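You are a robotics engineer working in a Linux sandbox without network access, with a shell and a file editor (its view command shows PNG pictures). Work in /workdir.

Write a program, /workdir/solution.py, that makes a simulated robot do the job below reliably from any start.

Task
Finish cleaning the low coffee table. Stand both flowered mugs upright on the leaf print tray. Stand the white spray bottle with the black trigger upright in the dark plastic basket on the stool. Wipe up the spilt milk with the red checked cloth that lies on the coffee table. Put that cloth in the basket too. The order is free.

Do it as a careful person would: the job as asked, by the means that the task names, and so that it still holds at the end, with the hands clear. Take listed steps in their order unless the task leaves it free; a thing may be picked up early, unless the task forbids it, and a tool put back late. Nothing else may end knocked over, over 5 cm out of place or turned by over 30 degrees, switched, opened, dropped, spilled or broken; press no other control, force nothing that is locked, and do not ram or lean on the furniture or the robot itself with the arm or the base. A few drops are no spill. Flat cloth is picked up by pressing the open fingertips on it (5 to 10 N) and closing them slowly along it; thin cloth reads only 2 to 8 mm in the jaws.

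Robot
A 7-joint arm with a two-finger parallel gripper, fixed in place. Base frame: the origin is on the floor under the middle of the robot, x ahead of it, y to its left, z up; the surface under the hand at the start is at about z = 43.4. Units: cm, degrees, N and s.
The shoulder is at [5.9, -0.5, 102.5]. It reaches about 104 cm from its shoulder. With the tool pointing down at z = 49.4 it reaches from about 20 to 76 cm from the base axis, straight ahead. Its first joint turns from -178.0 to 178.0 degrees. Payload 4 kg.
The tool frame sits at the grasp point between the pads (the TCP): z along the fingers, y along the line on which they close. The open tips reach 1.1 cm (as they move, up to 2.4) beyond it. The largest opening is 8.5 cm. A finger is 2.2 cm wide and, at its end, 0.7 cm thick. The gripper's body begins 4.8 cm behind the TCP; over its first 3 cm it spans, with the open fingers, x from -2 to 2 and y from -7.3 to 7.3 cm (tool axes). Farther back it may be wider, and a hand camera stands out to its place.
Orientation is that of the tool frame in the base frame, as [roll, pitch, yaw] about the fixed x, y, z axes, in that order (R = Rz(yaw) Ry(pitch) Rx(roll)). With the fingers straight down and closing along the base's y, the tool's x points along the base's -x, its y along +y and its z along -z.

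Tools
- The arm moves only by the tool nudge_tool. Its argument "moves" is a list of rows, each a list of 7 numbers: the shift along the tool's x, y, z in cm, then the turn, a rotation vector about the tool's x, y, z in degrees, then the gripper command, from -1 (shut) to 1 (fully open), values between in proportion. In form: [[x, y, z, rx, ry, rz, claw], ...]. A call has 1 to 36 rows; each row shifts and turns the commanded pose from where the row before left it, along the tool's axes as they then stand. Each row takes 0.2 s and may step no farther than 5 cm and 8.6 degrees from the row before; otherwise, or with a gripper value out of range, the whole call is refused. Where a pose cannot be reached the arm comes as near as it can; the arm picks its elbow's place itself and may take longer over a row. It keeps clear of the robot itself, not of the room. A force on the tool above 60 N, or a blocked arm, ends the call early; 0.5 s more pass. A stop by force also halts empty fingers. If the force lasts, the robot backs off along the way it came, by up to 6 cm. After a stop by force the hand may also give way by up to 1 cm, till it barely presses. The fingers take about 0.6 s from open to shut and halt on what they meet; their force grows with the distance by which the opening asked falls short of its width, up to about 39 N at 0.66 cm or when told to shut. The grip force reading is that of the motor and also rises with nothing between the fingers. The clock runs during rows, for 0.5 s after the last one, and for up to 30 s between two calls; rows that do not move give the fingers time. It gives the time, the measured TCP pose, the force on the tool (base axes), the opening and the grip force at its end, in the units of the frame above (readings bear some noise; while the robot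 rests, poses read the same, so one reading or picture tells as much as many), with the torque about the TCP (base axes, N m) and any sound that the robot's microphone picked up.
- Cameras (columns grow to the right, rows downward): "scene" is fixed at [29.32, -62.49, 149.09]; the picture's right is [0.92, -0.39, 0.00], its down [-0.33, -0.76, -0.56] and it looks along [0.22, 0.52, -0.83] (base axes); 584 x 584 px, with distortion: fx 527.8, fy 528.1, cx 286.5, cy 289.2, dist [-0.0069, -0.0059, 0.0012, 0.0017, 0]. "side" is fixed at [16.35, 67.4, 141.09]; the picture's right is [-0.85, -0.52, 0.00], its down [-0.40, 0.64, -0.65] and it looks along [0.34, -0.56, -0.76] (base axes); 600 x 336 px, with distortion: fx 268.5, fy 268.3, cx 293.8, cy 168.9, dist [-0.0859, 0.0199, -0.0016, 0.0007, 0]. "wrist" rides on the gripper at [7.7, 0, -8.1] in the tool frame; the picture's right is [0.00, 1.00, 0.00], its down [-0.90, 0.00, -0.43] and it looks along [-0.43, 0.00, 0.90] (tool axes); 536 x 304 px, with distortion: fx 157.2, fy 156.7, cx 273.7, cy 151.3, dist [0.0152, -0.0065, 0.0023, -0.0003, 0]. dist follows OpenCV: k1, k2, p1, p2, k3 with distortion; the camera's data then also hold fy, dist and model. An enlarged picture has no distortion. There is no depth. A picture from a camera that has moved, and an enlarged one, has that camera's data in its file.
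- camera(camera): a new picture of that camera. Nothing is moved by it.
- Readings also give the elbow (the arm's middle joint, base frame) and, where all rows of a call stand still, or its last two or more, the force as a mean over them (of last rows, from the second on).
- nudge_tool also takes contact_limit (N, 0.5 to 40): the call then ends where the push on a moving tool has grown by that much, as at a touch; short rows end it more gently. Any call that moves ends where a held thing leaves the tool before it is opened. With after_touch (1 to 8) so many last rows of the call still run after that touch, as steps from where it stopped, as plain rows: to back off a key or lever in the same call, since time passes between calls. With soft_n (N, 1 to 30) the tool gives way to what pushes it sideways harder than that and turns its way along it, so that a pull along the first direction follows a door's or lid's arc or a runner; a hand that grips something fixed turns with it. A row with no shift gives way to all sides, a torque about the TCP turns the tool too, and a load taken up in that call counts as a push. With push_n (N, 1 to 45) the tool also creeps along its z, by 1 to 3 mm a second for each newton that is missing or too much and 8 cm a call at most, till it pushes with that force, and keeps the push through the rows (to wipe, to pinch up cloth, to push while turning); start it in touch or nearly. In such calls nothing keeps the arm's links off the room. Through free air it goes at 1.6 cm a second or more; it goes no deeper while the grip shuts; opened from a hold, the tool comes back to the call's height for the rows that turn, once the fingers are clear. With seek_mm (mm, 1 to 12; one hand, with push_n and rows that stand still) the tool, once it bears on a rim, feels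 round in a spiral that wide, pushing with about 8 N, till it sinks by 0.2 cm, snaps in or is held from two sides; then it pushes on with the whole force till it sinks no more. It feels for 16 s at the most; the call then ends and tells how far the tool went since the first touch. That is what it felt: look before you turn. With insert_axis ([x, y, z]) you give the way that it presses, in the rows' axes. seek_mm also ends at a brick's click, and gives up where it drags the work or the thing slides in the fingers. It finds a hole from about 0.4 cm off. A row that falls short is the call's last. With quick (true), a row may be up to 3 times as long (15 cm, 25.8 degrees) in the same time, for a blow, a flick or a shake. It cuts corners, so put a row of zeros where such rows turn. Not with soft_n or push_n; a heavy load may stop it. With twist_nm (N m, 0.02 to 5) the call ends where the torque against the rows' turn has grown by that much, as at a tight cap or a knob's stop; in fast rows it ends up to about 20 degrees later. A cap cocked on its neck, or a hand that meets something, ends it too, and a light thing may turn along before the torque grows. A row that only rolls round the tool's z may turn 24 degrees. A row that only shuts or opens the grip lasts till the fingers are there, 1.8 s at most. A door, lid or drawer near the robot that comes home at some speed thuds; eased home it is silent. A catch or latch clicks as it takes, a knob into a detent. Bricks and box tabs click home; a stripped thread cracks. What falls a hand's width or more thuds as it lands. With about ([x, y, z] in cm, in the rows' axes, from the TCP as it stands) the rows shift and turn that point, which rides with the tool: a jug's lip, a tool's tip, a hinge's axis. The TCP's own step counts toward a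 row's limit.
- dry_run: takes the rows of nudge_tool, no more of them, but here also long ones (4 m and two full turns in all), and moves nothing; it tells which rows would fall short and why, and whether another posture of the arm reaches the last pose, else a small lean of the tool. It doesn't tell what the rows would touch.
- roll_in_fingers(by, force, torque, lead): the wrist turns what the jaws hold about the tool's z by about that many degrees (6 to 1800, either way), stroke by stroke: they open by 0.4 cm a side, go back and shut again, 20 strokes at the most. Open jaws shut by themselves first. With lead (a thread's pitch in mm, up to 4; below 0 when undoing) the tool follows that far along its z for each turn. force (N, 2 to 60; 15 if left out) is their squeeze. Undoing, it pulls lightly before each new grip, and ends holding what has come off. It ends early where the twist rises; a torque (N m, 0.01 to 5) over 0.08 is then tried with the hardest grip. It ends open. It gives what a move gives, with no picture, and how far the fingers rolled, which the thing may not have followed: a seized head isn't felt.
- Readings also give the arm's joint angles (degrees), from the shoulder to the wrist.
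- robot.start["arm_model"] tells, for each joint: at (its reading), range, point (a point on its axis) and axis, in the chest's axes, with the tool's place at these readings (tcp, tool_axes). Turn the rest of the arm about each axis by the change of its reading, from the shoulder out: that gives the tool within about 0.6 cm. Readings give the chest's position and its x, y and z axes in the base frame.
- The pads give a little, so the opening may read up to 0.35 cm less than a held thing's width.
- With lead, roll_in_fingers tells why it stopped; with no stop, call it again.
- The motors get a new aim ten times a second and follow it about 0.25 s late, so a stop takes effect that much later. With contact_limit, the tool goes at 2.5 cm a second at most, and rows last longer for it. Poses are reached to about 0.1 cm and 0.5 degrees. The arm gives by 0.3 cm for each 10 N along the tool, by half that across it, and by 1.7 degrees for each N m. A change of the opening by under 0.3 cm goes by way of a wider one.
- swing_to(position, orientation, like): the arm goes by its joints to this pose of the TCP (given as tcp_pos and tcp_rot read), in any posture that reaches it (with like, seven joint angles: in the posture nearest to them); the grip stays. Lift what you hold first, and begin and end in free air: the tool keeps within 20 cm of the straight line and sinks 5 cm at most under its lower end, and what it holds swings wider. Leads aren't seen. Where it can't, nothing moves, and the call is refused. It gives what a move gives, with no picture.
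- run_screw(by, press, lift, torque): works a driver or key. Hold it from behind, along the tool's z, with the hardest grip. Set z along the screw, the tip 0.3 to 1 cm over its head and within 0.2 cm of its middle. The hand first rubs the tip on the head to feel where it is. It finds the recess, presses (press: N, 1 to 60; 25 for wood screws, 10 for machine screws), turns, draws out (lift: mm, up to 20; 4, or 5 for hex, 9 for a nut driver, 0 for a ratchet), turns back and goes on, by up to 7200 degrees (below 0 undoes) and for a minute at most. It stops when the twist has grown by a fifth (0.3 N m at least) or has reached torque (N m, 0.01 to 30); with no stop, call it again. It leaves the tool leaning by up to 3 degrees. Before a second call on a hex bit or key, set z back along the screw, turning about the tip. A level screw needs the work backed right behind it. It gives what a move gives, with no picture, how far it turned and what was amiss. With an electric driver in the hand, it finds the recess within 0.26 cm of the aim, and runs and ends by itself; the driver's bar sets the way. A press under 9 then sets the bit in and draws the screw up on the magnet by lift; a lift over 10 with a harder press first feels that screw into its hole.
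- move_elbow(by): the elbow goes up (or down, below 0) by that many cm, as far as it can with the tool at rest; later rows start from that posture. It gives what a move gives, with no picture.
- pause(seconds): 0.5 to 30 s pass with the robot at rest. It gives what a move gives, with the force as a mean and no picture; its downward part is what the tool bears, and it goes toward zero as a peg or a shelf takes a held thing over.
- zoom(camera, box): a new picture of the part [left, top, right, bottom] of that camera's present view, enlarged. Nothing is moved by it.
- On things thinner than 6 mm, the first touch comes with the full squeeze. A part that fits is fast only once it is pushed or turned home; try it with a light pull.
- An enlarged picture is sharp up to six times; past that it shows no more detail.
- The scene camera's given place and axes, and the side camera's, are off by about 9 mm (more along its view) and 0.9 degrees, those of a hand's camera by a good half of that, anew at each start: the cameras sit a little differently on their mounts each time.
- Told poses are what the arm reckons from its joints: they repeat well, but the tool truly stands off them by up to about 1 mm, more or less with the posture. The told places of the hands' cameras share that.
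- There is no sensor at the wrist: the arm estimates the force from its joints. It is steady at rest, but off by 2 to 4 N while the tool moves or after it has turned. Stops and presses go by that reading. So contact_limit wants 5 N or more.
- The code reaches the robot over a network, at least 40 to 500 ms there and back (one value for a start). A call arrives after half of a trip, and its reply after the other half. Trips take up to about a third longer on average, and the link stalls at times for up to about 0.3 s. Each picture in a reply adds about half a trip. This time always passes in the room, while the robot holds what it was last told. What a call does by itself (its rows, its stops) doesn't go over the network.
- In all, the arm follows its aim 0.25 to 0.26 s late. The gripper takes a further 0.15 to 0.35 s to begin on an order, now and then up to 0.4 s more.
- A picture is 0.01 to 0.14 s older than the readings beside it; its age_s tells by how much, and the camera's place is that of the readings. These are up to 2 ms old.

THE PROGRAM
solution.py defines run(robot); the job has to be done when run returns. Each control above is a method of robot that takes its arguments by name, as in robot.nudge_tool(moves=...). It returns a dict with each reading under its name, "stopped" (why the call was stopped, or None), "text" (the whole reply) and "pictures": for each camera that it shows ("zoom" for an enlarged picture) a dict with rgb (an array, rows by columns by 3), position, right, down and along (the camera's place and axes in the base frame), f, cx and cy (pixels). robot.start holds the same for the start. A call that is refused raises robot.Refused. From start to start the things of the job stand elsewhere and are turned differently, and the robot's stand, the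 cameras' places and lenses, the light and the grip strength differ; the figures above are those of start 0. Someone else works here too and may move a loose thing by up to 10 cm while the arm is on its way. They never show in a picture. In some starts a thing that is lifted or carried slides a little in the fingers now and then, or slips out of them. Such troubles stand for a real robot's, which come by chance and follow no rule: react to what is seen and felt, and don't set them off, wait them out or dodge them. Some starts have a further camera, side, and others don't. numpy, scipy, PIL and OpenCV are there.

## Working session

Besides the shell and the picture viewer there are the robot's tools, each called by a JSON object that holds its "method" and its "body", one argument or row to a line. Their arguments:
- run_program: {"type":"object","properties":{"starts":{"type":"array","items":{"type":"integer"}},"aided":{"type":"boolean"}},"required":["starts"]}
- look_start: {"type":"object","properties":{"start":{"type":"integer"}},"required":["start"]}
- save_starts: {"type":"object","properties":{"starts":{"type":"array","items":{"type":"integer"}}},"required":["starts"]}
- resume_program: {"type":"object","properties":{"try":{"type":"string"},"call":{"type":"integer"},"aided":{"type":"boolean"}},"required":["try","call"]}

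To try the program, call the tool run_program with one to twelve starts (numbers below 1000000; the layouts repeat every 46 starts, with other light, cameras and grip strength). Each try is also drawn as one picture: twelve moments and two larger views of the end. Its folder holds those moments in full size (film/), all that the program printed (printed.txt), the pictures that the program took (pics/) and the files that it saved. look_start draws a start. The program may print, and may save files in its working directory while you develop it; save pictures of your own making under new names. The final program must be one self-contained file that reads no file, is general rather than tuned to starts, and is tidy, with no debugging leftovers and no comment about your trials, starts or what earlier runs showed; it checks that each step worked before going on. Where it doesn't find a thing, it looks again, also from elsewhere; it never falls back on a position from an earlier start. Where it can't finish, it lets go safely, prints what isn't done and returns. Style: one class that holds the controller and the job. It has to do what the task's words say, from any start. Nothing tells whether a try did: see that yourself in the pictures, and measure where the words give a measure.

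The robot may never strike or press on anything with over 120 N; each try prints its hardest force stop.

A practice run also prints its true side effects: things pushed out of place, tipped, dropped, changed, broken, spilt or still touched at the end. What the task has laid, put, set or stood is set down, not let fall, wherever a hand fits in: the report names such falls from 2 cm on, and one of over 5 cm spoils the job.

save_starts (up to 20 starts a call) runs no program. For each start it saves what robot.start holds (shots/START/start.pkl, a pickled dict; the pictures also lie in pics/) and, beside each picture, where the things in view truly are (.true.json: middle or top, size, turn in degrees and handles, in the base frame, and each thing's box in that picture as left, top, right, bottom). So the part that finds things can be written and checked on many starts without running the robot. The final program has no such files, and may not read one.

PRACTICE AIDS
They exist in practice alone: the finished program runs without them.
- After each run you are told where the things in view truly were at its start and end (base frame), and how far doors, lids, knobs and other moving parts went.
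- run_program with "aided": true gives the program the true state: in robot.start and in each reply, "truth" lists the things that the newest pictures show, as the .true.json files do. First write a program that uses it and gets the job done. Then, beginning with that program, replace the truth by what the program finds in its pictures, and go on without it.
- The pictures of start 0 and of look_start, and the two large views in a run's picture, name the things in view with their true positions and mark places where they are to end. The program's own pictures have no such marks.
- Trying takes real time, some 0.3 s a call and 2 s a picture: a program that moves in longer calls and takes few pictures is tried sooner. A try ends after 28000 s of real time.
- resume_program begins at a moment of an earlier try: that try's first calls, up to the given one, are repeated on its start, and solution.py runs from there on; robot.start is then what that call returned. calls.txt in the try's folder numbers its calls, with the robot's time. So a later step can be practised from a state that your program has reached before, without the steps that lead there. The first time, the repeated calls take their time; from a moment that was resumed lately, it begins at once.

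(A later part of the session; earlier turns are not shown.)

```bash
cd /workdir/dev; sed -n 420,720p src/job.py
```

```text
    def take_hold(self, thing, grip, grasp):
        if not self.feel_way(grasp) and self.aim[2] > grasp[2] + 1.5:
            raise RuntimeError(f"the fingers met something on their way round the {thing.kind}")
        self.grip(grip.width - 0.4, 6)
        if not -0.7 < self.grip(0.0) - grip.width < 1.2:
            raise RuntimeError(f"the {thing.kind} isn't between the fingers")
        self.load = SimpleNamespace(thing=thing, grip=grip, grasp=grasp, hang=grip.rise)

    def pick_up(self, thing, options):
        """Take hold of an upright thing; gives up, with False, if it has been moved meanwhile."""
        grasp = self.approach(options, GRIPS[thing.kind])
        seen = self.glance(thing)
        if seen:
            if thing.kind == "mug":
                grasp[:2] = (seen.xy + thing.xy) / 2
            self.take_hold(thing, GRIPS[thing.kind], grasp)
        return bool(seen)

    def put_down(self, spot, rise, heading, lean):
        """Set the load down on the table, with the hand's heading as near as may be to the given one."""
        hands = [pose([*spot, TABLE_Z + rise], heading + turn, lean) for turn in range(-180, 180, 10)]
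        options = [(self.rated(hand, FULL_OPENING) + 0.04 * abs(hand[3] - heading), hand) for hand in hands]
        place = self.best_of(options, self.way_to)
        self.travel(raised(place, place[2] + 4))
        self.touch_down(place[2])
        self.release()

    def carry_home(self, places, z):
        """Take the load to height z over the best of the places that `places` gives, and give that
        place. If the tray or basket has been moved meanwhile, follow it."""
        home, confirmed = self.home(self.load.thing), False
        for _ in range(4):
            place = self.best_of(places(), lambda hand: [*self.way_to(within_reach(raised(hand, z))), hand])
            self.travel(within_reach(raised(place, z)))
            if confirmed or self.glance(home):
                return place
            before = changed(home)
            self.locate(home)
            confirmed = not has_moved(home, before)
        raise RuntimeError(f"the {home.kind} doesn't keep still")

    def tumble(self, spot):
        """Tip the held mug mouth downward over a spot and roll it to and fro, so that a cloth
        caught on its wall works off over the rim."""
        def tipped(lean):
            return within_reach(pose([*spot, TUMBLE_WRIST_Z - HAND_LENGTH * unit(lean)[0]], polar(spot)[1], lean))

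        self.go(arc(within_reach(raised(self.aim, 70)), tipped(20)), 10.0)
        for sense in (1, -1):
            for lean, rolls in ((110, (165, -330, 330, -165)), (150, (90, -180, 90)), (20, ())):
                self.go([tipped(step) for step in np.linspace(self.aim[4], lean, 9)], 20.0)
                self.send([[0, 0, 0, 0, 0, float(sense * step), -1] for roll in rolls
                           for step in np.diff(np.linspace(0, roll, abs(roll) // 22 + 2))])
        self.go([within_reach(pose([*spot, 60], polar(spot)[1], self.load.grasp[4]))])
        self.cloth.xy = spot

    def free_mug(self, mug):
        """Stand a mug clear of the cloth, working the cloth off it if it comes along."""
        grip = GRIPS["mug"]
        while self.tumbles < MOST_TUMBLES:
            self.opening = FULL_OPENING
            self.locate_cloth()
            self.locate(mug)
            if not self.touches_cloth(mug, 3.5):
                return
            away = bearing(mug.xy - self.cloth.points[norm(self.cloth.points - mug.xy) < 12].mean(0))
            hands = [pose([*mug.xy, mug.z + grip.rise], mug.yaw + side - turn, lean)
                     for side, turn, lean in itertools.product((0, 180), grip.turns, grip.leans)]
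            if self.pick_up(mug, [(self.rated(hand, grip.opening, mug) + 0.3 * hand[4] - 8 * unit(hand[3] - away)[0], hand)
                                  for hand in hands]):
                self.tumbles += 1
                taken, heading = self.cloth.points, self.aim[3]
                if self.tumbles > 0 and self.tie is None:
                    self.tumble(self.free_spot(mug.xy, 24, (56, 72)))
                    taken = cells_round(self.cloth.xy, 14, 2).reshape(-1, 2)
                spot = self.free_spot(mug.xy, 15, taken=[taken])
                heading += bearing(spot - self.cloth.xy) - away
                self.put_down(spot, grip.rise, heading, self.load.grasp[4])
        raise RuntimeError("the cloth is caught on the mug")

    def stand_up(self, thing, fallen):
        """Take a fallen thing across its axis and stand it on a free spot. If the hand can't
        come at it in the right way for that, lay it there with its top towards the robot."""
        grip = FALLEN_GRIPS[thing.kind]
        point = at_height(fallen.xy + grip.rise * unit(fallen.yaw), self.ground(fallen.xy) + grip.height)

        def upended(hand):
            """The lean at which the hand stands the thing down, and how far that leaves it from upright."""
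            lean = hand[4] + 90 * unit(hand[3] - fallen.yaw)[0]
            return np.clip(lean, *grip.leans), abs(lean - np.clip(lean, *grip.leans))

        hands = [pose(point, fallen.yaw + side, -over * unit(side)[0], tilt)
                 for side, over, tilt in itertools.product((0, 180), grip.over_top, range(-30, 31, 6))]
        grasp = self.approach([(self.rated(hand, grip.opening, thing) + 0.3 * upended(hand)[1] + 0.1 * abs(hand[5])
                                + 0.03 * abs(upended(hand)[0] - 60), hand) for hand in hands], grip)
        self.take_hold(thing, grip, grasp)
        spot, (lean, miss) = self.free_spot(thing.xy, 16, (52, 64), self.cloth_on_table()), upended(grasp)
        if miss > 12:
            self.put_down(spot, grip.height, polar(spot)[1] + 180 + grasp[3] - fallen.yaw, grasp[4])
        else:
            self.go([within_reach(pose(point + up * UP, grasp[3], 0.4 * grasp[4] + 0.6 * lean)) for up in (13, 26)], 8.0)
            self.put_down(spot, grip.rise, grasp[3], lean)

    def set_down(self):
        """Carry a mug or the bottle home and stand it there."""
        thing, grasp = self.load.thing, self.load.grasp
        z = self.carrying_height(thing)
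        self.go([raised(grasp, grasp[2] + 3), within_reach(raised(grasp, z))], 8.0)
        if self.trail_of(thing) is not None:
            self.load.hang = z - BASKET_RIM_Z - 4
        place = self.carry_home(lambda: self.places(thing, grasp), z)
        if self.trail_of(thing) is not None:
            inward = np.r_[unit(bearing(self.basket.xy - place[:2])), 0, 0, 0, 0]
            self.go([within_reach(raised(place + across * inward, place[2] + up))
                     for across, up in ((3, z - place[2]), (3, 30), (7, 18), (7, 12), (0, 7))], 8.0)
        self.touch_down(place[2])
        self.release()

    def put_away(self, thing):
        """Stand a mug on the tray or the bottle in the basket, and see that it stands there."""
        for _ in range(4):
            self.opening = FULL_OPENING
            self.locate(self.home(thing))
            for other in self.mugs:
                if other is not thing and norm(other.xy - thing.xy) < 25:
                    self.inspect(other)
            self.locate(thing)
            if self.is_home(thing):
                return
            if self.pick_up(thing, self.grasps(thing)):
                self.set_down()
        raise RuntimeError(f"the {thing.kind} doesn't stay where it is put")

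    # -- cloth and milk

    def upright_hand(self, points, z, opening):
        """(cost, pose) pairs for a hand that is to work at all these points, posed at the first."""
        obstacles, options = self.obstacles(), []
        for turn, lean in itertools.product(range(-120, 121, 10), range(0, 45, 5)):
            hands = [pose([*point, z], polar(points[0])[1] + turn, lean) for point in points]
            cost = max(map(strain, hands)) + 0.15 * lean
            if cost < np.inf:
                options.append((cost + crowding(min(clearance(hand, opening, obstacles) for hand in hands)), hands[0]))
        return options

    def pinch_cloth(self):
        """Pinch up the cloth at its middle or, if the bottle may hang on it, at the side towards the milk."""
        for _ in range(3):
            self.opening = FULL_OPENING
            self.locate_cloth()
            inner = self.cloth.points[self.cloth.depth > min(4.5, 0.7 * self.cloth.depth.max())]
            point = inner[norm(inner - (self.cloth if self.tie is None else self.spill).xy).argmin()]
            self.opening = 7.0
            grasp = self.best_of(self.upright_hand([point], TABLE_Z + 1.5, self.opening),
                                 lambda hand: [*self.way_to(raised(hand, 58)), hand])
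            self.travel(raised(grasp, 58))
            if cloth_cells([self.look()], cells_round(point, 3.0, 0.3), TABLE_Z + 0.3).mean() > 0.5:
                break
        self.go([raised(grasp, grasp[2] + 3.5)], 10.0)
        self.touch_down(grasp[2])
        width = self.grip(0.0, 14, push_n=8)
        self.aim = self.measured()
        if width < GRIPS["cloth"].width:
            raise RuntimeError("the fingers didn't catch the cloth")
        hang = max(norm(self.cloth.points - point).max(), 18.0 if self.cloth.depth.max() > 9 else 32.0)
        self.load = SimpleNamespace(thing=self.cloth, grip=GRIPS["cloth"], grasp=self.aim, hang=hang)

    def wipe(self, milk):
        """Rub the cloth over the milk in a spiral, out and back in."""
        centre, radius = cv2.minEnclosingCircle(np.float32(milk.points))
        radius = np.clip(radius, 3.0, 9.0)
        angles = np.arange(0, 360 * (radius / 1.7 + 2.5), 15.0)
        spread = np.minimum(1.7 * angles, 3.4 * (angles[-1] - angles)).clip(0, 360 * radius) / 360
        track = turned(centre + spread[:, None] * unit(angles) - self.table.xy, -self.table.yaw)
        track = self.table.xy + turned(track.clip(3.5 - self.table.half, self.table.half - 3.5), self.table.yaw)
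        options = self.upright_hand(track[::7], TABLE_Z + GRIPS["cloth"].rise, 0.5)
        if self.tie is None:
            hand = self.best_of(options, self.way_to)
            self.travel(raised(hand, hand[2] + self.load.hang))
        else:
            hand = self.best_of(options, lambda hand: arc(self.aim, hand))
            self.go(arc(raised(self.aim, 51), raised(hand, 51)), 6.0)
        self.go([raised(hand, hand[2] + 3.5)], 10.0)
        self.touch_down(hand[2] + 0.4)
        self.follow([np.r_[point, self.aim[2], hand[3:]] for point in track], 7.0, push_n=6)
        if self.reading["stopped"]:
            raise RuntimeError("the cloth was held up on the table")
        self.wiped = True

    def lay_aside(self):
        """Lay the cloth down beside the wiped place, and see whether it has drawn the bottle along."""
        pull = bearing(self.spill.xy - self.bottle.xy)
        spots = [self.spill.xy + 14 * unit(pull + turn) for turn in (-100, 100)]
        spot = max(spots, key=lambda point: inset(point, self.table, self.table.half))
        end = within_reach(np.r_[spot, 50.0, self.aim[3:]])
        self.go([raised(self.aim, 50), end], 6.0)
        self.release()
        stood, self.opening = self.bottle.xy, FULL_OPENING
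        self.bottle.xy = stood + 8 * unit(pull)
        self.locate(self.bottle)
        caught = norm(self.bottle.xy - self.spill.xy) < 27
        self.tie = bearing(spot - self.bottle.xy) - self.bottle.yaw if caught else None

    def wipe_up(self):
        """Wipe till no milk is left."""
        for _ in range(4):
            milk = self.milk_left()
            if milk.area < 0.6:
                if self.wiped:
                    return
                self.spill = find_spill(self.sweep(), self.table, self.standing()) or self.spill
                continue
            if not self.load:
                self.pinch_cloth()
            self.wipe(milk)
            if self.tie is not None:
                self.lay_aside()
        raise RuntimeError("milk is still on the table" if self.wiped else "the milk isn't in sight")

    def cloth_places(self):
        """(cost, pose) pairs for laying the cloth in the half of the basket that the bottle leaves free."""
        along = unit(self.basket.yaw)
        point = self.basket.xy - 4.8 * np.sign((self.bottle.xy - self.basket.xy) @ along) * along
        return [(cost + 5 * abs(unit(hand[3]) @ along), hand)
                for cost, hand in self.upright_hand([point], BASKET_FLOOR_Z + 7, GRIPS["cloth"].opening)]

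    def stow_cloth(self):
        """Lay the cloth in the basket, and see that all of it is inside."""
        for _ in range(3):
            if not self.load:
                self.opening = FULL_OPENING
                if self.cloth_is_stowed():
                    return
                if self.tie is not None and not self.is_home(self.bottle):
                    break
                self.tie = None
                self.pinch_cloth()
            place = self.carry_home(self.cloth_places, BASKET_RIM_Z + self.load.hang + 4)
            self.go([raised(place, self.aim[2] - 5), raised(place, place[2] + 5)], 8.0)
            self.feel_way(place)
            self.release()
        raise RuntimeError("the cloth doesn't lie in the basket")

    # -- the job

    def let_go(self):
        """Free the hand: put back what it holds, and take it up."""
        self.aim = self.measured()
        if self.load:
            grasp = self.load.grasp
            with suppress(RuntimeError, self.robot.Refused):
                if self.load.thing is not self.cloth or self.tie is None:
                    self.follow(self.way_to(raised(grasp, grasp[2] + 3.5)), 12.0)
                    self.touch_down(grasp[2])
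        with suppress(RuntimeError, self.robot.Refused):
            if self.load:
                self.release()
            self.grip(min(max(self.opening, self.reading["gripper_width"] + 3), FULL_OPENING), 3)
            self.follow([within_reach(raised(self.aim, max(self.aim[2], 74)))], 10.0)

    def attempt(self, name, step, *arguments):
        """Do a step, several times over if need be; tell whether it is done."""
        for _ in range(5):
            try:
                step(*arguments)
                return True
            except (RuntimeError, self.robot.Refused) as trouble:
                print(f"{name}: {trouble}")
                self.let_go()
        return False

    def steps(self):
        """The parts of the job in order. A bottle that has caught the cloth waits till the milk is gone."""
        bottle = [("bottle into the basket", self.put_away, self.bottle)]
        mugs = []
        for mug in sorted(self.mugs, key=self.touches_cloth):
            mugs += [("mug off the cloth", self.free_mug, mug)] * self.touches_cloth(mug)
            mugs += [("mug onto the tray", self.put_away, mug)]
        milk = [("milk wiped up", self.wipe_up)]
        cloth = [("cloth into the basket", self.stow_cloth)]
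        return (bottle + mugs + milk if self.tie is None else mugs + milk + bottle) + cloth

    def work(self):
        if not self.attempt("looking round", self.survey):
            print("Not done: the whole job")
            return
        steps, done = self.steps(), []
        for name, step, *things in steps:
            done.append(self.attempt(name, step, *things))
            if step == self.free_mug and not done[-1]:
                break
        for worked, (name, step, *things) in itertools.zip_longest(done, steps):
            if not worked or (step == self.put_away and not self.attempt(name, step, *things)):
                print(f"Not done: {name}")


def run(robot):
    TableCleaner(robot).work()
```

```bash
cd /workdir/dev; cat src/vision.py
```

```text
# ---------------------------------------------------------------- pictures

def view_of(picture, hand, opening):
    """A picture of the hand's camera, with the part that the fingers hide marked."""
    view = SimpleNamespace(
        eye=np.array(picture["position"], float),
        axes=np.stack([picture[name] for name in ("right", "down", "along")], 1),
        focal=np.array([picture["f"], picture.get("fy", picture["f"])]),
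        middle=np.array([picture["cx"], picture["cy"]]),
        lens=picture.get("dist", np.zeros(5)),
        colours=cv2.GaussianBlur(np.float32(picture["rgb"]), (0, 0), 0.6),
        free=np.ones(picture["rgb"].shape[:2], np.float32))
    half, tip = opening / 2, 2.6 - 1.3 * (opening / FULL_OPENING) ** 2
    pad = [(1.3, half - 0.2, tip), (1.3, half + 1.0, tip), (1.3, half - 0.2, tip - 5), (1.3, half + 1.6, tip - 4)]
    link = [(2.0, half, tip - 4.2), (2.0, half + 2.6, tip - 5.4), (2.0, 0.0, -7.0), (2.0, 6.5, -8.0)]
    for part in (pad, link):
        for side in (1, -1):
            corners = np.array([(front * x, side * y, z) for x, y, z in part for front in (1, -1)])
            hide(view, hand[:3] + corners @ axes(hand).T)
    return view


def project(view, points):
    local = (np.asarray(points) - view.eye) @ view.axes
    depth = np.maximum(local[..., 2], 0.05 * norm(local))
    x, y = local[..., 0] / depth, local[..., 1] / depth
    k1, k2, p1, p2, k3 = view.lens
    square = np.minimum(x * x + y * y, 4.0)
    scale = 1 + square * (k1 + square * (k2 + square * k3)) + 2 * (p1 * y + p2 * x)
    return np.stack([x * scale + p2 * square, y * scale + p1 * square], -1) * view.focal + view.middle


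def hide(view, corners):
    """Mark what lies behind a convex body as unseen."""
    cv2.fillConvexPoly(view.free, cv2.convexHull(np.int32(project(view, corners).round())), 0.0)


def sample(view, points):
    """Colours at a two-dimensional array of points, and which of these are seen."""
    pixels = np.float32(project(view, points))
    colours = cv2.remap(view.colours, pixels, None, cv2.INTER_LINEAR, borderMode=cv2.BORDER_REPLICATE)
    return colours, cv2.remap(view.free, pixels, None, cv2.INTER_LINEAR) > 0.99


def cells_round(centre, reach, step):
    ticks = step * np.arange(-int(reach / step), int(reach / step) + 1)
    return np.stack(np.meshgrid(centre[0] + ticks, centre[1] + ticks, indexing="ij"), -1)


def mean_of(views, cells, z, measure):
    """A measure of the colours on a level plane, averaged over views, the steepest counting most."""
    points = at_height(cells, z)
    total, weights = 0.0, 0.02
    for view in views:
        colours, seen = sample(view, points)
        weight = cv2.erode(np.uint8(seen), np.ones((5, 5))) * ((view.eye[2] - z) / norm(points - view.eye)) ** 4
        total, weights = total + np.atleast_3d(measure(colours)) * weight[..., None], weights + weight
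    return np.float32(total / weights[..., None]).squeeze()


def darkest(views, cells, z):
    """The darkest colour that views show at each cell, which leaves out glare, and how many see it."""
    points = at_height(cells, z)
    colours, seen = map(np.array, zip(*(sample(view, points) for view in views)))
    seen &= np.array([norm(cells - view.eye[:2]) < 1.6 * (view.eye[2] - z) for view in views])
    choice = np.where(seen, colours[..., 2], np.inf).argmin(0)
    return np.take_along_axis(colours, choice[None, ..., None], 0)[0], seen.sum(0)


def patches(mask):
    """The connected parts of a mask, the largest first."""
    labels, count = ndimage.label(mask)
    return sorted((labels == k + 1 for k in range(count)), key=np.sum, reverse=True)


# ---------------------------------------------------------------- colours

def warmth(colours):
    return np.log((colours[..., 0] + 6.0) / (colours[..., 2] + 6.0))


def redness(colours):
    """High for the cloth, wet or dry, and low for wood, whether or not it shines."""
    return np.log(colours + 8.0) @ np.float32([1.0, -1.55, 0.55])


def is_white(colours):
    return (colours[..., 2] > 85) & (warmth(colours) < 0.09)


def is_black(colours):
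    return (colours.max(-1) < 60) & (abs(colours[..., 0] - colours[..., 2]) < 13)


def is_wood(colours):
    return (warmth(colours) > 0.45) & (colours[..., 0] > 24)


def is_cloth(colours):
    return (redness(colours) > 0.17) & (colours[..., 0] > 1.2 * colours[..., 1] + 5) & (warmth(colours) < 1.0)


def colour_gains(views):
    """Gains that bring the floor, the commonest pale thing in sight, to its proper colour."""
    colours = np.concatenate([view.colours[::3, ::3].reshape(-1, 3) for view in views])
    level = np.percentile(colours[:, 1], 90)
    pale = colours[colours[:, 1] > 0.6 * level]
    return np.float32(FLOOR_COLOUR / np.median(pale / pale[:, 1:2], 0) / level)


# ---------------------------------------------------------------- finding things

def find_table(views):
    """The rectangle round the large stretches of wood."""
    cells = cells_round((45.0, 0.0), 100.0, 0.5)
    wood = mean_of(views, cells, TABLE_Z, lambda colours: is_wood(cv2.blur(colours, (3, 3)))) > 0.5
    wood = ndimage.binary_opening(wood, np.ones((5, 5)))
    parts = patches(ndimage.maximum_filter(wood, 21))
    if not parts or (wood & parts[0]).sum() < 6000:
        return None
    centre, size, yaw = cv2.minAreaRect(np.float32(cells[wood & parts[0]]))
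    return SimpleNamespace(xy=np.array(centre), yaw=yaw, half=np.array(size) / 2)


def edge_directions(colours):
    """Directions in which a picture gets paler; short where it hardly does."""
    slope = np.stack(np.gradient(cv2.GaussianBlur(np.log(colours[..., 2] + 12), (0, 0), 1.0)), -1)
    return slope / (norm(slope)[..., None] + 0.08)


def box_scores(views, kind, z, cells, step, yaws):
    """How well the tray or the basket fits at each cell, and at which of these turns."""
    shape = SHAPES[kind]
    field = mean_of(views, cells, z + shape.rise, edge_directions)
    points, normals = rounded_box(*shape.box, step / 2)
    half = int(norm(points).max() / step) + 1
    scores = []
    for yaw in yaws:
        kernel = np.zeros((2 * half + 1, 2 * half + 1, 2), np.float32)
        rows, columns = np.int32((turned(points, yaw) / step).round() + half).T
        np.add.at(kernel, (rows, columns), -shape.contrast * turned(normals, yaw) / len(points))
        scores.append(sum(cv2.filter2D(field[..., k], -1, kernel[..., k]) for k in (0, 1)))
    filling = mean_of(views, cells, z + shape.rise, is_white if shape.contrast > 0 else is_black)
    filling = ndimage.uniform_filter(filling, int(2 * shape.box[1] / step))
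    return np.max(scores, 0) * np.minimum(filling / shape.filled, 1.0), yaws[np.argmax(scores, 0)]


def mug_scores(views, z, cells, step):
    """How well a thin bright ring of a mug's size fits round each cell."""
    def ring(colours):
        shade = cv2.GaussianBlur(colours[..., 1], (0, 0), 0.12 / step)
        total = 0.0
        for way in unit(np.arange(0, 360, 15)):
            inner, rim, outer = (np.roll(shade, -np.int32((way * (MUG_RADIUS + out) / step).round()), (0, 1))
                                 for out in (-0.95, -0.2, 0.55))
            total = total + ((rim - np.maximum(inner, outer)) / 16).clip(-0.3, 1.0) / 24
        return ndimage.maximum_filter(total, 3) * 0.9 + total * 0.1
    return mean_of(views, cells, z + MUG_HEIGHT, ring)


def bottle_scores(views, z, cells, step):
    """How well a white body under a black head fits at each cell."""
    levels = [(2.0, is_white, 6.0), (9.0, is_white, 6.0), (16.5, is_black, 2.5), (19.5, is_black, 1.5)]
    shares = [ndimage.uniform_filter(mean_of(views, cells, z + rise, colour), int(size / step))
              for rise, colour, size in levels]
    return np.sqrt(np.prod(shares, 0).clip(0))


def candidates(views, kind, z, centre, reach, count=1, yaws=np.arange(0.0, 180.0, 3.0)):
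    """The places round a centre at which a thing standing at height z fits best."""
    shape = SHAPES[kind]
    step, apart = (shape.step, 1.5 * shape.box[1]) if reach > 30 else (shape.step / 2, 0.6 * shape.box[1])
    cells = cells_round(centre, reach + shape.box[0] + 1, step)
    if kind in ("tray", "basket"):
        scores, yaws = box_scores(views, kind, z, cells, step, yaws)
    else:
        scores = (mug_scores if kind == "mug" else bottle_scores)(views, z, cells, step)
        yaws = np.zeros_like(scores)
    scores, found = np.where(norm(cells - centre) <= reach, scores, -1.0), []
    for _ in range(count):
        at = np.unravel_index(scores.argmax(), scores.shape)
        found.append(SimpleNamespace(kind=kind, xy=cells[at], yaw=yaws[at], z=z, score=scores[at]))
        scores[norm(cells - cells[at]) < apart] = -1.0
    return found


def outline(thing, eye):
    """Points and outward normals of the edge that a thing shows to an eye above it."""
    shape = SHAPES[thing.kind]
    points, normals = (turned(part, thing.yaw) for part in rounded_box(*shape.box, 0.2 + shape.box[0] / 40))
    points = at_height(thing.xy + points - (thing.kind == "basket") * BASKET_LIP * normals, thing.z + shape.rise)
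    if thing.kind == "bottle":
        foot = at_height(thing.xy + BOTTLE_RADIUS * normals, thing.z + 1.0)
        upper, lower = (((p - eye)[:, :2] * normals).sum(1) / (eye[2] - p[:, 2]) for p in (points, foot))
        points = np.where((lower > upper)[:, None], foot, points)
    return points, normals


def edges_near(view, thing, reach):
    """The outline in a view: points, normals, how far out the edge shows, and where it is clear."""
    points, normals = outline(thing, view.eye)
    offsets = np.linspace(-reach, reach, 61)
    colours, seen = sample(view, points[:, None] + offsets[:, None] * at_height(normals, 0.0)[:, None])
    shade = np.sqrt(colours[..., 1])
    if thing.kind == "basket":  # only the first step from the black wall to the lip counts
        shade = np.minimum.accumulate(shade[:, ::-1], axis=1)[:, ::-1]
        shade = np.minimum(shade, shade[:, :1] + 1.3)
    fall = -SHAPES[thing.kind].contrast * ndimage.gaussian_filter1d(shade, 3.0, order=1)
    best = (fall * (1 - 0.5 * (offsets / reach) ** 2)).argmax(1)
    seen = seen.all(1)
    return points[seen], normals[seen], offsets[best][seen], fall.max(1)[seen] > 0.05


def fitted(thing, views, first_reaches=()):
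    """The thing, moved onto the edges, with how much larger it looks and the share of its
    outline that is borne out: in all, and along the weaker of its two axes."""
    for reach in (*first_reaches, 0.9, 0.6, 0.5):
        points, normals, offsets, clear = map(np.concatenate, zip(*(edges_near(v, thing, reach) for v in views)))
        if clear.sum() < 12:
            return changed(thing, support=0.0, weaker_support=0.0, growth=0.0)
        lever = (turned(points[:, :2] - thing.xy, 90) * normals).sum(1)
        slopes, shift = np.c_[normals, np.radians(lever), np.ones(len(lever))], np.zeros(4)
        for tolerance in reach * np.array([1.0, 0.5, 0.3, 0.2, 0.2]):
            weighted = slopes.T * clear / (1 + ((offsets - slopes @ shift) / tolerance) ** 2) ** 2
            shift = np.linalg.solve(weighted @ slopes + np.diag([0.05, 0.05, 0.01, 2.0]), weighted @ offsets)
        borne_out = clear & (abs(offsets - slopes @ shift) < 0.3 * reach)
        facing = turned(normals, -thing.yaw) ** 2
        thing = changed(thing, xy=thing.xy + shift[:2], yaw=thing.yaw + shift[2], growth=shift[3],
                        support=borne_out.mean(), weaker_support=(borne_out @ facing / (facing.sum(0) + 2)).min())
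    return thing


def camera_shift(views, mug):
    """How far the camera sits off its told place, in its own axes, from views of one mug's
    rim from different sides; None if they don't agree."""
    rows, sides = [], []
    for view in views:
        rim = fitted(candidates([view], "mug", mug.z, mug.xy, 4.0)[0], [view])
        if rim.support < 0.6:
            return None
        sight = at_height(rim.xy, mug.z + MUG_HEIGHT) - view.eye
        rows.append(np.c_[np.eye(3)[:, :2], -view.axes])
        sides.append(view.eye + sight * MUG_RADIUS / (MUG_RADIUS + rim.growth) - UP * (mug.z + MUG_HEIGHT))
    rows, sides = np.vstack(rows), np.concatenate(sides)
    solution = np.linalg.lstsq(rows, sides, rcond=None)[0]
    return solution[2:] if abs(rows @ solution - sides).max() < 0.35 else None


def handle_direction(views, mug):
    """The direction in which a cream-coloured bar stands out from the rim."""
    angles = np.arange(0.0, 360.0, 2.0)
    scores = 0.0
    for view in views:
        strips = []
        for across in (-1.15, 0.0, 1.15):
            bar = np.array([(out, across, rise) for out, rise in ((4.6, 7.4), (5.2, 7.5), (5.8, 7.4), (6.4, 7.0), (6.9, 6.2))])
            points = np.array([at_height(mug.xy + turned(bar[:, :2], a), mug.z + bar[:, 2]) for a in angles])
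            colours, seen = sample(view, points)
            strips.append(colours @ [-1.2, 3.4, -1.2])
        scores = scores + ((strips[1] - np.maximum(strips[0], strips[2])).clip(-20, 60) * seen).mean(1)
    return angles[ndimage.gaussian_filter1d(scores, 2.0, mode="wrap").argmax()]


def nozzle_direction(views, bottle):
    """The direction in which the longer end of the bottle's dark head points."""
    angles = np.arange(0.0, 360.0, 1.0)
    scores = 0.0
    for view in views:
        strips = []
        for across in (-1.5, -0.6, 0.6, 1.5):
            bar = np.array([(out, across) for out in np.arange(-3.0, 6.1, 0.3)])
            colours, seen = sample(view, at_height([bottle.xy + turned(bar, a) for a in angles], bottle.z + 20.6))
            red, green, blue = np.moveaxis(colours, -1, 0)
            strips.append(((110 - green) / 40).clip(0, 1) * ((16 - red + blue) / 12).clip(0, 1) * seen)
        scores = scores + (strips[1] + strips[2] - 0.7 * (strips[0] + strips[3])).mean(1)
    return angles[ndimage.gaussian_filter1d(scores, 3.0, mode="wrap").argmax()]


def sightings(views, known, reach):
    """The upright things like a known one that close views show near its place, the clearest first."""
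    kind, found = known.kind, []
    least_score, least_support = (0.45, 0.66) if kind == "mug" else (0.1, 0.45)
    yaws = known.yaw + np.arange(-48.0, 49.0, 3.0)
    for thing in candidates(views, kind, known.z, known.xy, reach, 12 if kind == "bottle" else 4, yaws):
        if thing.score < least_score:
            break
        thing = fitted(thing, views, {"bottle": (2.0, 1.2), "basket": (1.5,)}.get(kind, ()))
        if thing.support > least_support and abs(thing.growth) < (0.25 if kind in ("mug", "bottle") else 0.6):
            if kind in ("mug", "bottle"):
                thing.yaw = (handle_direction if kind == "mug" else nozzle_direction)(views, thing)
            found.append(thing)
    return sorted(found, key=lambda thing: -thing.support - (kind != "bottle") * 2 * thing.score)


def has_moved(thing, before):
    turn = abs(wrap(2 * (thing.yaw - before.yaw))) / 2 if thing.kind in ("tray", "basket") else 0.0
    return norm(thing.xy - before.xy) > (1.4 if thing.kind == "basket" else 0.7) or turn > 6


def cloth_cells(views, cells, z):
    """Which cells of a level plane show the checked cloth."""
    shares = mean_of(views, cells, z, lambda colours: is_cloth(cv2.GaussianBlur(colours, (0, 0), 1.2)))
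    return ndimage.binary_opening(cv2.blur(shares, (5, 5)) > 0.45, np.ones((3, 3)))


def cloth_share(view, points):
    """The share of these points, as far as they are seen, at which a view shows the cloth."""
    colours, seen = sample(changed(view, colours=cv2.GaussianBlur(view.colours, (0, 0), 3.0)), points[None])
    return is_cloth(colours)[seen].sum() / max(seen.sum(), 1)


def find_cloth(views, centre, reach, z=TABLE_Z + 0.3, least_area=35.0):
    """The cloth as it lies: its middle, the points it covers, and how far each is from its hem."""
    cells = cells_round(centre, reach, 0.4)
    parts = patches(cloth_cells(views, cells, z))
    if not parts or parts[0].sum() * 0.4 ** 2 < least_area:
        return None
    mask = ndimage.binary_fill_holes(parts[0])
    depth = 0.4 * ndimage.distance_transform_edt(mask)
    return SimpleNamespace(kind="cloth", xy=cells[mask].mean(0), yaw=0.0, points=cells[mask], depth=depth[mask])


def find_milk(views, centre, reach, table, things):
    """The points of the table that two or more views all show white, where none of the things stands."""
    step = 0.4 if reach > 30 else 0.15
    cells = cells_round(centre, reach, step)
    colours, count = darkest(views, cells, TABLE_Z + 0.1)
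    mask = is_white(colours) & (count > 1) & (inset(cells, table, table.half) > 1.0)
    for thing in things:
        mask &= inset(cells, thing, SHAPES[thing.kind].box) < -2.0
    points = cells[ndimage.binary_opening(mask, np.ones((3, 3)))]
    return SimpleNamespace(kind="milk", points=points, area=len(points) * step ** 2)


def find_spill(views, table, things):
    """The place on the whole table with the most milk round it."""
    milk = find_milk(views, table.xy, 65, table, things)
    if milk.area < 5:
        return None
    middle = max(milk.points, key=lambda point: (norm(milk.points - point) < 4).sum())
    return changed(milk, xy=middle, points=milk.points[norm(milk.points - middle) < 7])
```

```bash
cd /workdir/dev; cat src/devlog.py src/devrun.py src/xb.py src/exp16.py; cat lg.py pv.py zz.py rl.py; ls ../runs | tail -30
```

```text
import pickle, sys as _sys, time as _time
class Spy:
    def __init__(s, robot):
        s._r = robot; s.start = robot.start; s.Refused = robot.Refused
        s.f = open('log.txt', 'w'); s.D = []; s.last = robot.start; s.n = 0; s.seen = {}
        for c, p in robot.start.get('pictures', {}).items(): s.keep('start_' + c, p, robot.start, c)
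    def keep(s, tag, p, o, cam):
        s.D.append(dict(n=s.n, tag=tag, cam=cam, pic=dict(p), reading={k: v for k, v in s.last.items() if k not in ('pictures', 'truth')}, truth=o.get('truth')))
    def note(s, *a):
        print('   #', *a, file=s.f, flush=True)
    def __getattr__(s, name):
        def call(**kw):
            fr = _sys._getframe(1); st = []
            while fr and fr.f_code.co_name != 'run':
                st.append(fr.f_code.co_name); fr = fr.f_back
            tag = '/'.join(st[::-1])
            try: o = getattr(s._r, name)(**kw)
            except s.Refused as e:
                print('REFUSED', name, tag, e, file=s.f, flush=True); raise
            s.n += 1
            opt = {k: v for k, v in kw.items() if k not in ('moves', 'position', 'orientation', 'like')}
            if 'tcp_pos' in o and name != 'camera':
                s.last = o
                known = ('time', 'tcp_', 'force', 'moment', 'gripper_', 'joint', 'elbow', 'chest')
                extra = [l for l in o['text'].split('\n') if not l.startswith(known)]
                print(s.n, tag, len(kw.get('moves', [])), opt or '', 't', o['time'], o['tcp_pos'], o['tcp_rot'], 'F', o['force'], 'w', o['gripper_width'], o['gripper_force'], 'j', [round(j) for j in o['joint angles']], '|'.join(extra), file=s.f, flush=True)
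            else:
                print(s.n, tag, name, opt, o['text'][:200] if name == 'dry_run' else '', file=s.f, flush=True)
            for c, p in o.get('pictures', {}).items(): s.keep(tag, p, o, kw.get('camera', c))
            return o
        return call
    def close(s):
        pickle.dump(s.D, open('data.pkl', 'wb'))

class Dev(TableCleaner):
    """adds logging of the truth and outside pictures; behaviour is the same"""
    def __init__(s, robot):
        s.cams = robot.start.get('pictures', {}); s.T = {}
        super().__init__(robot)
    def peek(s, P, rad, cam='scene'):
        if cam not in s.cams: return
        c=s.cams[cam];d=np.array(P)-c['position'];z=d@c['along']
        u=np.array([c['f']*(d@c['right'])/z+c['cx'],c['f']*(d@c['down'])/z+c['cy']]);r=rad*c['f']/z;H,W=c['rgb'].shape[:2]
        try: s.robot.zoom(camera=cam,box=[int(max(0,u[0]-r)),int(max(0,u[1]-r)),int(min(W,u[0]+r)),int(min(H,u[1]+r))])
        except s.robot.Refused: pass
    def truth(s):
        out=[]
        for t in (s.robot.D[-1]['truth'] or []):
            k={'flowered mug':'mug','spray bottle':'bottle','leaf print tray':'tray','plastic basket':'basket','checked cloth':'cloth'}.get(t['name'])
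            if not k: continue
            th=SimpleNamespace(kind=k,xy=np.array(t.get('centre',t.get('top')))[:2],yaw=t.get('yaw',0)+{'bottle':180,'basket':90}.get(k,0),z=t.get('foot_top_z',[43.4])[0],tilt=t.get('tilt',0))
            if k=='mug': th.xy=th.xy-1.95*unit(th.yaw)
            out.append(th)
        return out
    def look(s,*a):
        v=s.lastview=super().look(*a)
        T=s.truth()
        if T: s.robot.note('truth',' '.join('%s(%.1f %.1f %.1f y%d t%d)'%(t.kind[:3],*t.xy,t.z,t.yaw,t.tilt) for t in T))
        return v
    def recognise(s,thing,view,*a):
        b=thing.xy.copy();ok=super().recognise(thing,view,*a)
        T=[t for t in s.truth() if t.kind==thing.kind];e=''
        if T:
            t=min(T,key=lambda t:norm(t.xy-thing.xy));k=1 if thing.kind in('mug','bottle') else 2
            e='ERR %.2f %.0f'%(norm(t.xy-thing.xy),wrap(k*(thing.yaw-t.yaw))/k)
        s.robot.note('SEE',thing.kind,ok,thing.xy.round(1),round(thing.yaw),'moved %.1f'%norm(thing.xy-b),'score %.2f sup %.2f g %.2f'%(thing.score,getattr(thing,'support',0),getattr(thing,'growth',0)),'held' if s.load else '',e)
        s.robot.D[-1].update(gains=s.gains,shift=s.camera_shift.copy(),thing=changed(thing),prior=b)
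        return ok
    def best_of(s,options,way):
        h=super().best_of(options,way);c=[c for c,x in options if x is h][0]
        s.robot.note('best',round(c,1),'of',round(min(c for c,x in options),1),h.round(1));return h
    def calibrate(s,m):
        ok=super().calibrate(m);s.robot.note('CAL',ok,s.camera_shift.round(2),s.gains.round(2));return ok
    def milk_left(s):
        m=super().milk_left();s.robot.note('MILK',round(m.area,2));s.robot.D[-1].update(gains=s.gains,shift=s.camera_shift.copy(),spill=s.spill,table=s.table,things=[changed(t) for t in s.standing()]);return m
    def touch_down(s,z):
        r=super().touch_down(z);s.robot.note('TOUCH',s.load.thing.kind if s.load else '',round(s.aim[2]-z,2));return r
    def glance(s,t):
        r=super().glance(t);v=s.lastview;f=fitted(t,[v])
        T=[x for x in s.truth() if x.kind==t.kind];e=''
        if T: e='ERR %.2f'%min(norm(x.xy-f.xy) for x in T)
        s.robot.note('GLANCE',t.kind,bool(r),'sup %.2f shift %.2f turn %.1f g %.2f'%(f.support,norm(f.xy-t.xy),f.yaw-t.yaw,f.growth),e)
        s.robot.D[-1].update(gains=s.gains,shift=s.camera_shift.copy(),thing=changed(t),prior=t.xy)
        return r
    def cloth_is_stowed(s):
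        r=super().cloth_is_stowed();s.robot.note('STOWED',r);return r
    def steps(s):
        s.robot.note('TIE',s.tie,'mugs touch',[s.touches_cloth(m) for m in s.mugs]);return super().steps()
    def let_go(s):
        s.robot.note('TROUBLE',_sys.exc_info()[1]);super().let_go()
    def release(s,*a):
        if s.load.thing.kind!='mug': s.peek(s.aim[:3]-[0,0,8],20)
        super().release(*a)
def run(robot):
    spy=Spy(robot)
    try: Dev(spy).work()
    finally: spy.close()

KEYS={(29.32, -62.49, 149.09): 0, (130.4, -64.01, 162.54): 46, (2.86, -78.28, 119.27): 92, (-4.71, -92.66, 145.93): 3, (8.72, -151.46, 139.02): 49, (52.18, -119.36, 124.01): 95, (100.53, -74.38, 120.72): 20, (20.37, 67.67, 140.57): 66, (7.06, -65.35, 127.52): 112, (135.76, 40.52, 120.2): 23, (38.68, -53.09, 146.42): 69, (19.97, 65.1, 145.37): 115, (10.94, 43.73, 137.11): 24, (63.66, -52.9, 138.63): 70, (41.49, -55.87, 133.06): 116}
class Base(Dev):
    def begin(s):
        s.no=KEYS.get(tuple(np.round(s.cams['scene']['position'],2).tolist()),138);s.var=s.no//46
        J=s.robot.start['truth'];s.robot.D[-1]['truth']=J;T=s.truth()
        cl=[t for t in J if t['name']=='checked cloth'][0];oc=np.array(cl['own_corners'])[:,:2];s.c0=np.array(cl['centre'][:2])
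        u=oc[0]+oc[1]-oc[2]-oc[3];u/=norm(u);s.u=u;s.v=turned(u,90)
        s.mugs=sorted([t for t in T if t.kind=='mug'],key=lambda m:norm(m.xy-s.c0));s.m=s.mugs[0]
        s.bottle=next((t for t in T if t.kind=='bottle'),None)
        for t in s.standing(): t.z=TABLE_Z
        s.swing_out()
    def swing(s,h,like):
        s.reading=s.robot.swing_to(position=h[:3].tolist(),like=like,orientation=Rotation.from_matrix(axes(h)).as_euler('xyz',degrees=True).tolist());s.aim=h
    def cl(s,cam='scene'):
        o=s.robot.camera(camera=cam);c=[t for t in o['truth'] if t['name']=='checked cloth'];return c[0] if c else None
    def views(s,P,r=12): s.peek(P,r);s.peek(P,r,'side')
def run(robot):
    spy=Spy(robot)
    try: Exp(spy).work()
    finally: spy.close()
def tableof(s):
    s.table=SimpleNamespace(xy=s.c0-1*s.u-44*s.v,yaw=bearing(s.v),half=np.array([60.,30.]))
    s.spill=SimpleNamespace(xy=s.c0+22*s.u-4*s.v)
    s.cloth=SimpleNamespace(kind='cloth',xy=s.c0)
    s.gains=colour_gains([s.look()])
import warnings;warnings.filterwarnings('ignore')
def run(robot):
    spy=Spy(robot)
    try: Exp(spy).work()
    except Exception as e:
        import traceback;traceback.print_exc(file=spy.f);print('EXC',repr(e)[:150],globals().get('O'))
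    finally: spy.close()
O=[]
def lying(J):
    out=[]
    for t in J:
        if t['name']=='flowered mug' and t['tilt']>45:
            c=np.array(t['centre']);h=np.array(t['handles'][0])-c;n=unit(t['yaw']+90);a=n*np.sign(h[:2]@n)
            h[:2]-=(h[:2]@n)*n;c=c-1.95*h/norm(h)
            out.append(SimpleNamespace(kind='mug',xy=c[:2]-4.25*a,yaw=bearing(a),mid=c,tilt=t['tilt']))
        if t['name']=='spray bottle' and t['tilt']>45:
            for z in [x for x in J if x['name']=='black spray nozzle']:
                c=np.array(t['centre']);u=np.array(z['centre'])-c-5.9*np.array(z['axis']);u/=norm(u)
                out.append(SimpleNamespace(kind='bottle',xy=(c-8.6*u)[:2],yaw=bearing(u),mid=c+2*u,tilt=t['tilt']))
    return out
class Exp(Base):
    def knock(s,t,R,ontray):
        s.opening=8.5;s.locate(t)
        if not s.pick_up(t,s.grasps(t)): s.locate(t);s.pick_up(t,s.grasps(t))
        g=s.load.grasp;s.go([within_reach(raised(g,g[2]+14))])
        P=s.tray.xy+turned(R.uniform(-1,1,2)*(10,5),s.tray.yaw) if ontray else s.free_spot(s.table.xy+turned(R.uniform(-1,1,2)*s.table.half,s.table.yaw),16,(45,76),[s.cloth.points]*int(R.integers(2))+s.used)
        s.used.append(P);mug=t.kind=='mug';opts=[]
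        for k in range(200):
            d=R.uniform(0,360);h=pose([*P,0],polar(P)[1]+R.uniform(-100,100),g[4])
            if mug: d=h[3]+180*R.integers(2)
            M=Rotation.from_rotvec(np.r_[unit(d+90),0]*(48 if mug else 42),degrees=True).as_matrix()@axes(h)
            h=pose_of(np.r_[P+(0 if mug else 3)*unit(d),(52.5 if ontray else 51) if mug else 62.5],M)
            if -50<h[4]<75: opts.append((s.rated(h,8.5)*.1+R.uniform(0,1),h))
        h=s.best_of(opts,s.way_to);s.travel(within_reach(raised(h,76)));s.go([h]);s.unload();s.grip(8.5,2);s.follow([within_reach(raised(h,76))],10)
    def fallen(s,t):
        s.opening=8.5;s.hover(t.xy,86);s.look()
        f=[f for f in lying(s.robot.D[-1]['truth']) if f.kind==t.kind and norm(f.mid[:2]-t.xy)<16]
        return min(f,key=lambda f:norm(f.mid[:2]-t.xy)) if f else None
    def work(s):
        R=np.random.default_rng(int(abs(s.cams['scene']['position'][0])*100));s.survey();s.used=[]
        for t,ontray in ((s.mugs[0],True),(s.mugs[1],False),(s.bottle,False)):
            try:
                s.knock(t,R,ontray);f=s.fallen(t);o=[t.kind]
                if f:
                    t.xy=f.mid[:2];o+=[round(polar(t.xy)[0]),round(wrap(f.yaw-polar(t.xy)[1]))]
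                    for a in ((0,-15,15) if t.kind=='mug' else (0,)):
                        s.hover(t.xy+a*unit(f.yaw),78 if a else 82);s.look(f.mid,16);s.robot.D[-1].update(gains=s.gains,shift=s.camera_shift.copy(),fallen=f,aside=a,ground=s.ground(t.xy))
                for k in range(2):
                    if f: t.xy=f.mid[:2];s.stand_up(t,f);o.append(s.last);f=s.fallen(t)
                o.append('LYING' if f else s.inspect(t));print(*o)
            except RuntimeError as e: print(t.kind,e);s.let_go()
    def release(s):
        s.last=[round(x) for x in(twist(s.load.grasp),*s.load.grasp[4:],twist(s.aim),s.aim[4])];s.views(s.aim[:3],18);TableCleaner.release(s)
    def take_hold(s,t,g,h):
        try: super().take_hold(t,g,h)
        finally:
            if g is not GRIPS[t.kind]: s.views(s.aim[:3],14)
import sys,re
# lg.py RUN START lo hi [width] [t]
r,s,lo,hi=sys.argv[1:5];w=int(sys.argv[5]) if len(sys.argv)>5 else 200
n=0;last=''
for l in open(f'/workdir/runs/{int(r):03d}_start{s}/log.txt'):
    m=re.match(r'(\d+) ',l)
    if m:n=int(m[1])
    if int(lo)<=n<=int(hi):
        if 'every row is in reach' in l or 'sweep' in l: continue
        if '# truth' in l:
            if len(sys.argv)<7 or l==last: continue
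            last=l
        if re.search(r'look (zoom|camera)',l): print(n,'look');continue
        l=re.sub(r'work/|attempt/|/follow/send|/look(?=/look)|/go\b|<genexpr>/|/send','',l.rstrip())
        l=l.replace(', ',' ')
        l=re.sub(r'(\d\.\d)\d',r'\1',l) if m else l
        print(l[:w])
# pv.py RUN "start:n,start:n,..." [w cols]  -> a.png of pictures by call number
import sys,pickle,cv2,numpy as np
sys.path.insert(0,'/workdir/dev')
r=int(sys.argv[1]);w=int(sys.argv[3]) if len(sys.argv)>3 else 400;cols=int(sys.argv[4]) if len(sys.argv)>4 else 3
ims=[];C={}
for it in sys.argv[2].split(','):
    s,n=map(int,it.split(':'))
    if s not in C: C={s:pickle.load(open(f'/workdir/runs/{r:03d}_start{s}/data.pkl','rb'))}
    d=[d for d in C[s] if d['n']==n][0];im=d['pic']['rgb']
    im=(255*(im/255.)**0.75).astype(np.uint8)
    k=min(w/im.shape[1],w*0.8/im.shape[0]);im=cv2.resize(im,None,fx=k,fy=k,interpolation=cv2.INTER_AREA if k<1 else cv2.INTER_CUBIC)
    o=np.zeros((int(w*0.8)+1,w+1,3),np.uint8);o[:im.shape[0],:im.shape[1]]=im
    cv2.putText(o,it,(3,14),0,0.5,(255,255,0),1);ims.append(o)
h=max(np.nonzero(i.any((1,2)))[0].max() for i in ims)+2;ims=[i[:h] for i in ims]
while len(ims)%cols: ims.append(ims[0]*0)
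cv2.imwrite('/workdir/dev/a.png',np.vstack([np.hstack(ims[i:i+cols]) for i in range(0,len(ims),cols)])[...,::-1])
# zz.py RUN starts cam sel w cols [crop]
import sys
exec(open('rl.py').read())
r=int(sys.argv[1]);ims=[]
for s in map(int,sys.argv[2].split(',')):
    d=pickle.load(open(f'/workdir/runs/{r:03d}_start{s}/data.pkl','rb'))
    for cam in sys.argv[3].split(','):
        L=[x for x in d if x['cam']==cam and x['n'] and (cam=='wrist' or 'peek' in x['tag'])]
        for k in eval(sys.argv[4]):
            if not -len(L)<=k<len(L): ims.append(np.zeros((50,100,3)));continue
            im=L[k]['pic']['rgb']
            if len(sys.argv)>7 and cam=='wrist': im=eval('im['+sys.argv[7]+']')
            w=int(sys.argv[5]);im=np.uint8(255*(im/255.)**.7);k_=w/max(im.shape[:2]);im=cv2.resize(im,None,fx=k_,fy=k_,interpolation=cv2.INTER_AREA if k_<1 else cv2.INTER_CUBIC)
            im=np.pad(im,((0,0),(0,w-im.shape[1]),(0,0)));cv2.putText(im,f"{s}:{L[k]['n']}",(3,14),0,.5,(255,255,0),1);ims.append(im)
sheet(ims,int(sys.argv[6]),int(sys.argv[5]))
# run-data helpers (Spy format)
import pickle,glob,re,sys
exec(open('/workdir/dev/src/geom.py').read()+open('/workdir/dev/src/vision.py').read())
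def starts(r): return sorted(int(p.split('start')[-1]) for p in glob.glob(f'/workdir/runs/{r:03d}_start*'))
def D(r,s):
    d=pickle.load(open(f'/workdir/runs/{r:03d}_start{s}/data.pkl','rb'))
    g=[x for x in d if 'gains' in x]
    for x in d:
        if g: x.setdefault('gains',g[-1]['gains']);x.setdefault('shift',g[-1]['shift'])
    return d
def hand(d): return pose_of(d['reading']['tcp_pos'],Rotation.from_euler('xyz',d['reading']['tcp_rot'],degrees=True).as_matrix())
def V(d):
    v=view_of(d['pic'],hand(d),d['reading']['gripper_width']);v.colours*=d['gains'];v.eye+=v.axes@d['shift'];return v
def T(d):
    out=[]
    for t in (d['truth'] or []):
        k={'flowered mug':'mug','spray bottle':'bottle','leaf print tray':'tray','plastic basket':'basket','checked cloth':'cloth'}.get(t['name'])
        if not k: continue
        th=SimpleNamespace(kind=k,xy=np.array(t.get('centre',t.get('top')))[:2],yaw=t.get('yaw',0)+{'bottle':180,'basket':90}.get(k,0),z=t.get('foot_top_z',[43.4])[0],tilt=t.get('tilt',0))
        if k=='mug': th.xy=th.xy-1.95*unit(th.yaw)
        if k=='basket': th.z=BASKET_FLOOR_Z
        if k=='tray': th.z=TABLE_Z
        out.append(th)
    return out
def sheet(ims,cols,w=400,path='/workdir/dev/a.png'):
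    out=[]
    for im in ims:
        im=np.atleast_3d(im);im=np.uint8(np.clip(im*(255 if im.dtype==bool else 1),0,255));im=np.repeat(im,3//im.shape[2],2)
        k=w/im.shape[1];out.append(cv2.resize(im,(w,int(im.shape[0]*k)),interpolation=cv2.INTER_AREA))
    h=max(i.shape[0] for i in out);out=[np.pad(i,((0,h-i.shape[0]+2),(0,2),(0,0)),constant_values=60) for i in out]
    while len(out)%cols: out.append(out[0]*0)
    cv2.imwrite(path,np.vstack([np.hstack(out[i:i+cols]) for i in range(0,len(out),cols)])[...,::-1])
024_start95
025_start112
025_start116
025_start141
025_start158
025_start162
025_start20
025_start24
025_start3
025_start49
025_start66
025_start70
025_start95
026_start0
026_start112
026_start115
026_start20
026_start23
026_start46
026_start66
026_start69
026_start92
027_start1
027_start11
027_start12
027_start2
027_start4
027_start6
027_start7
027_start8
```

```bash
cd /workdir/runs; grep -l "left the tool" */log.txt 2>/dev/null | while read f; do echo "$f: $(grep 'left the tool' $f | cut -c1-170 | head -3)"; done | cut -c1-260
```

```text
007_start1/log.txt: 60 work/move/follow 7  t 95.1 [76.49, 0.79, 60.38] [179.8, -10.1, 7.8] F [-0.8, -1.8, -3.0] w 0.0 26.6 j [-2, 78, -5, 52, 6, 40, 5] stopped in row 7: the held thing left 
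018_start5/log.txt: 102 work/attempt/put_away/set_down/travel/go/follow/send 18  t 149.9 [52.05, 24.41, 60.97] [180.0, 0.0, 78.5] F [1.7, -1.9, 1.1] w 0.0 26.9 j [30, 65, 4, 89, -7, 26, 57] 
262 work/attempt/put_away/set_down/go/follow/send 19  t 389.0 [32.92, 43.25, 79.8] [177.1, -12.4, 130.6] F [0.0, -1.9, -0.3] w 0.0 27.0 j [83, 51, 53, 100, -63, 60, 129] 
293 work/attempt/put_away/set_down/go/follow/send 19  t 435.4 [33.29, 44.57, 79.92] [176.5, -12.7, 122.8] F [0.9, 1.0, -1.2] w 0.0 24.0 j [85, 53, 56, 100, -67, 60, 122] 
018_start9/log.txt: 53 work/attempt/put_away/set_down/travel/go/follow/send 20  t 80.0 [80.61, -12.77, 79.19] [-172.7, -0.5, -88.5] F [-0.9, -2.5, 0.7] w 0.0 19.4 j [-7, 75, 19, 23, -20, 77,
019_start31/log.txt: 100 work/attempt/put_away/set_down/go/follow/send 11  t 168.6 [65.06, 3.8, 59.56] [-180.0, -0.3, 21.1] F [-0.4, 0.8, -0.2] w 0.0 23.2 j [-2, 73, -10, 70, 16, 38, 7] stopp
019_start5/log.txt: 57 work/attempt/put_away/set_down/carry_home/travel/go/follow/send 13  t 87.9 [56.74, 4.8, 61.93] [179.8, -24.8, 2.8] F [0.0, -1.0, -0.6] w 0.0 27.1 j [-3, 64, -13, 116, 
025_start158/log.txt: 7 work/follow/send 17  t 20.1 [48.4, 9.93, 61.73] [179.4, -0.1, 86.0] F [2.1, -0.5, 2.1] w 0.0 27.8 j [10, 60, -5, 107, 22, 12, 53] stopped in row 8: the held thing left 
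```

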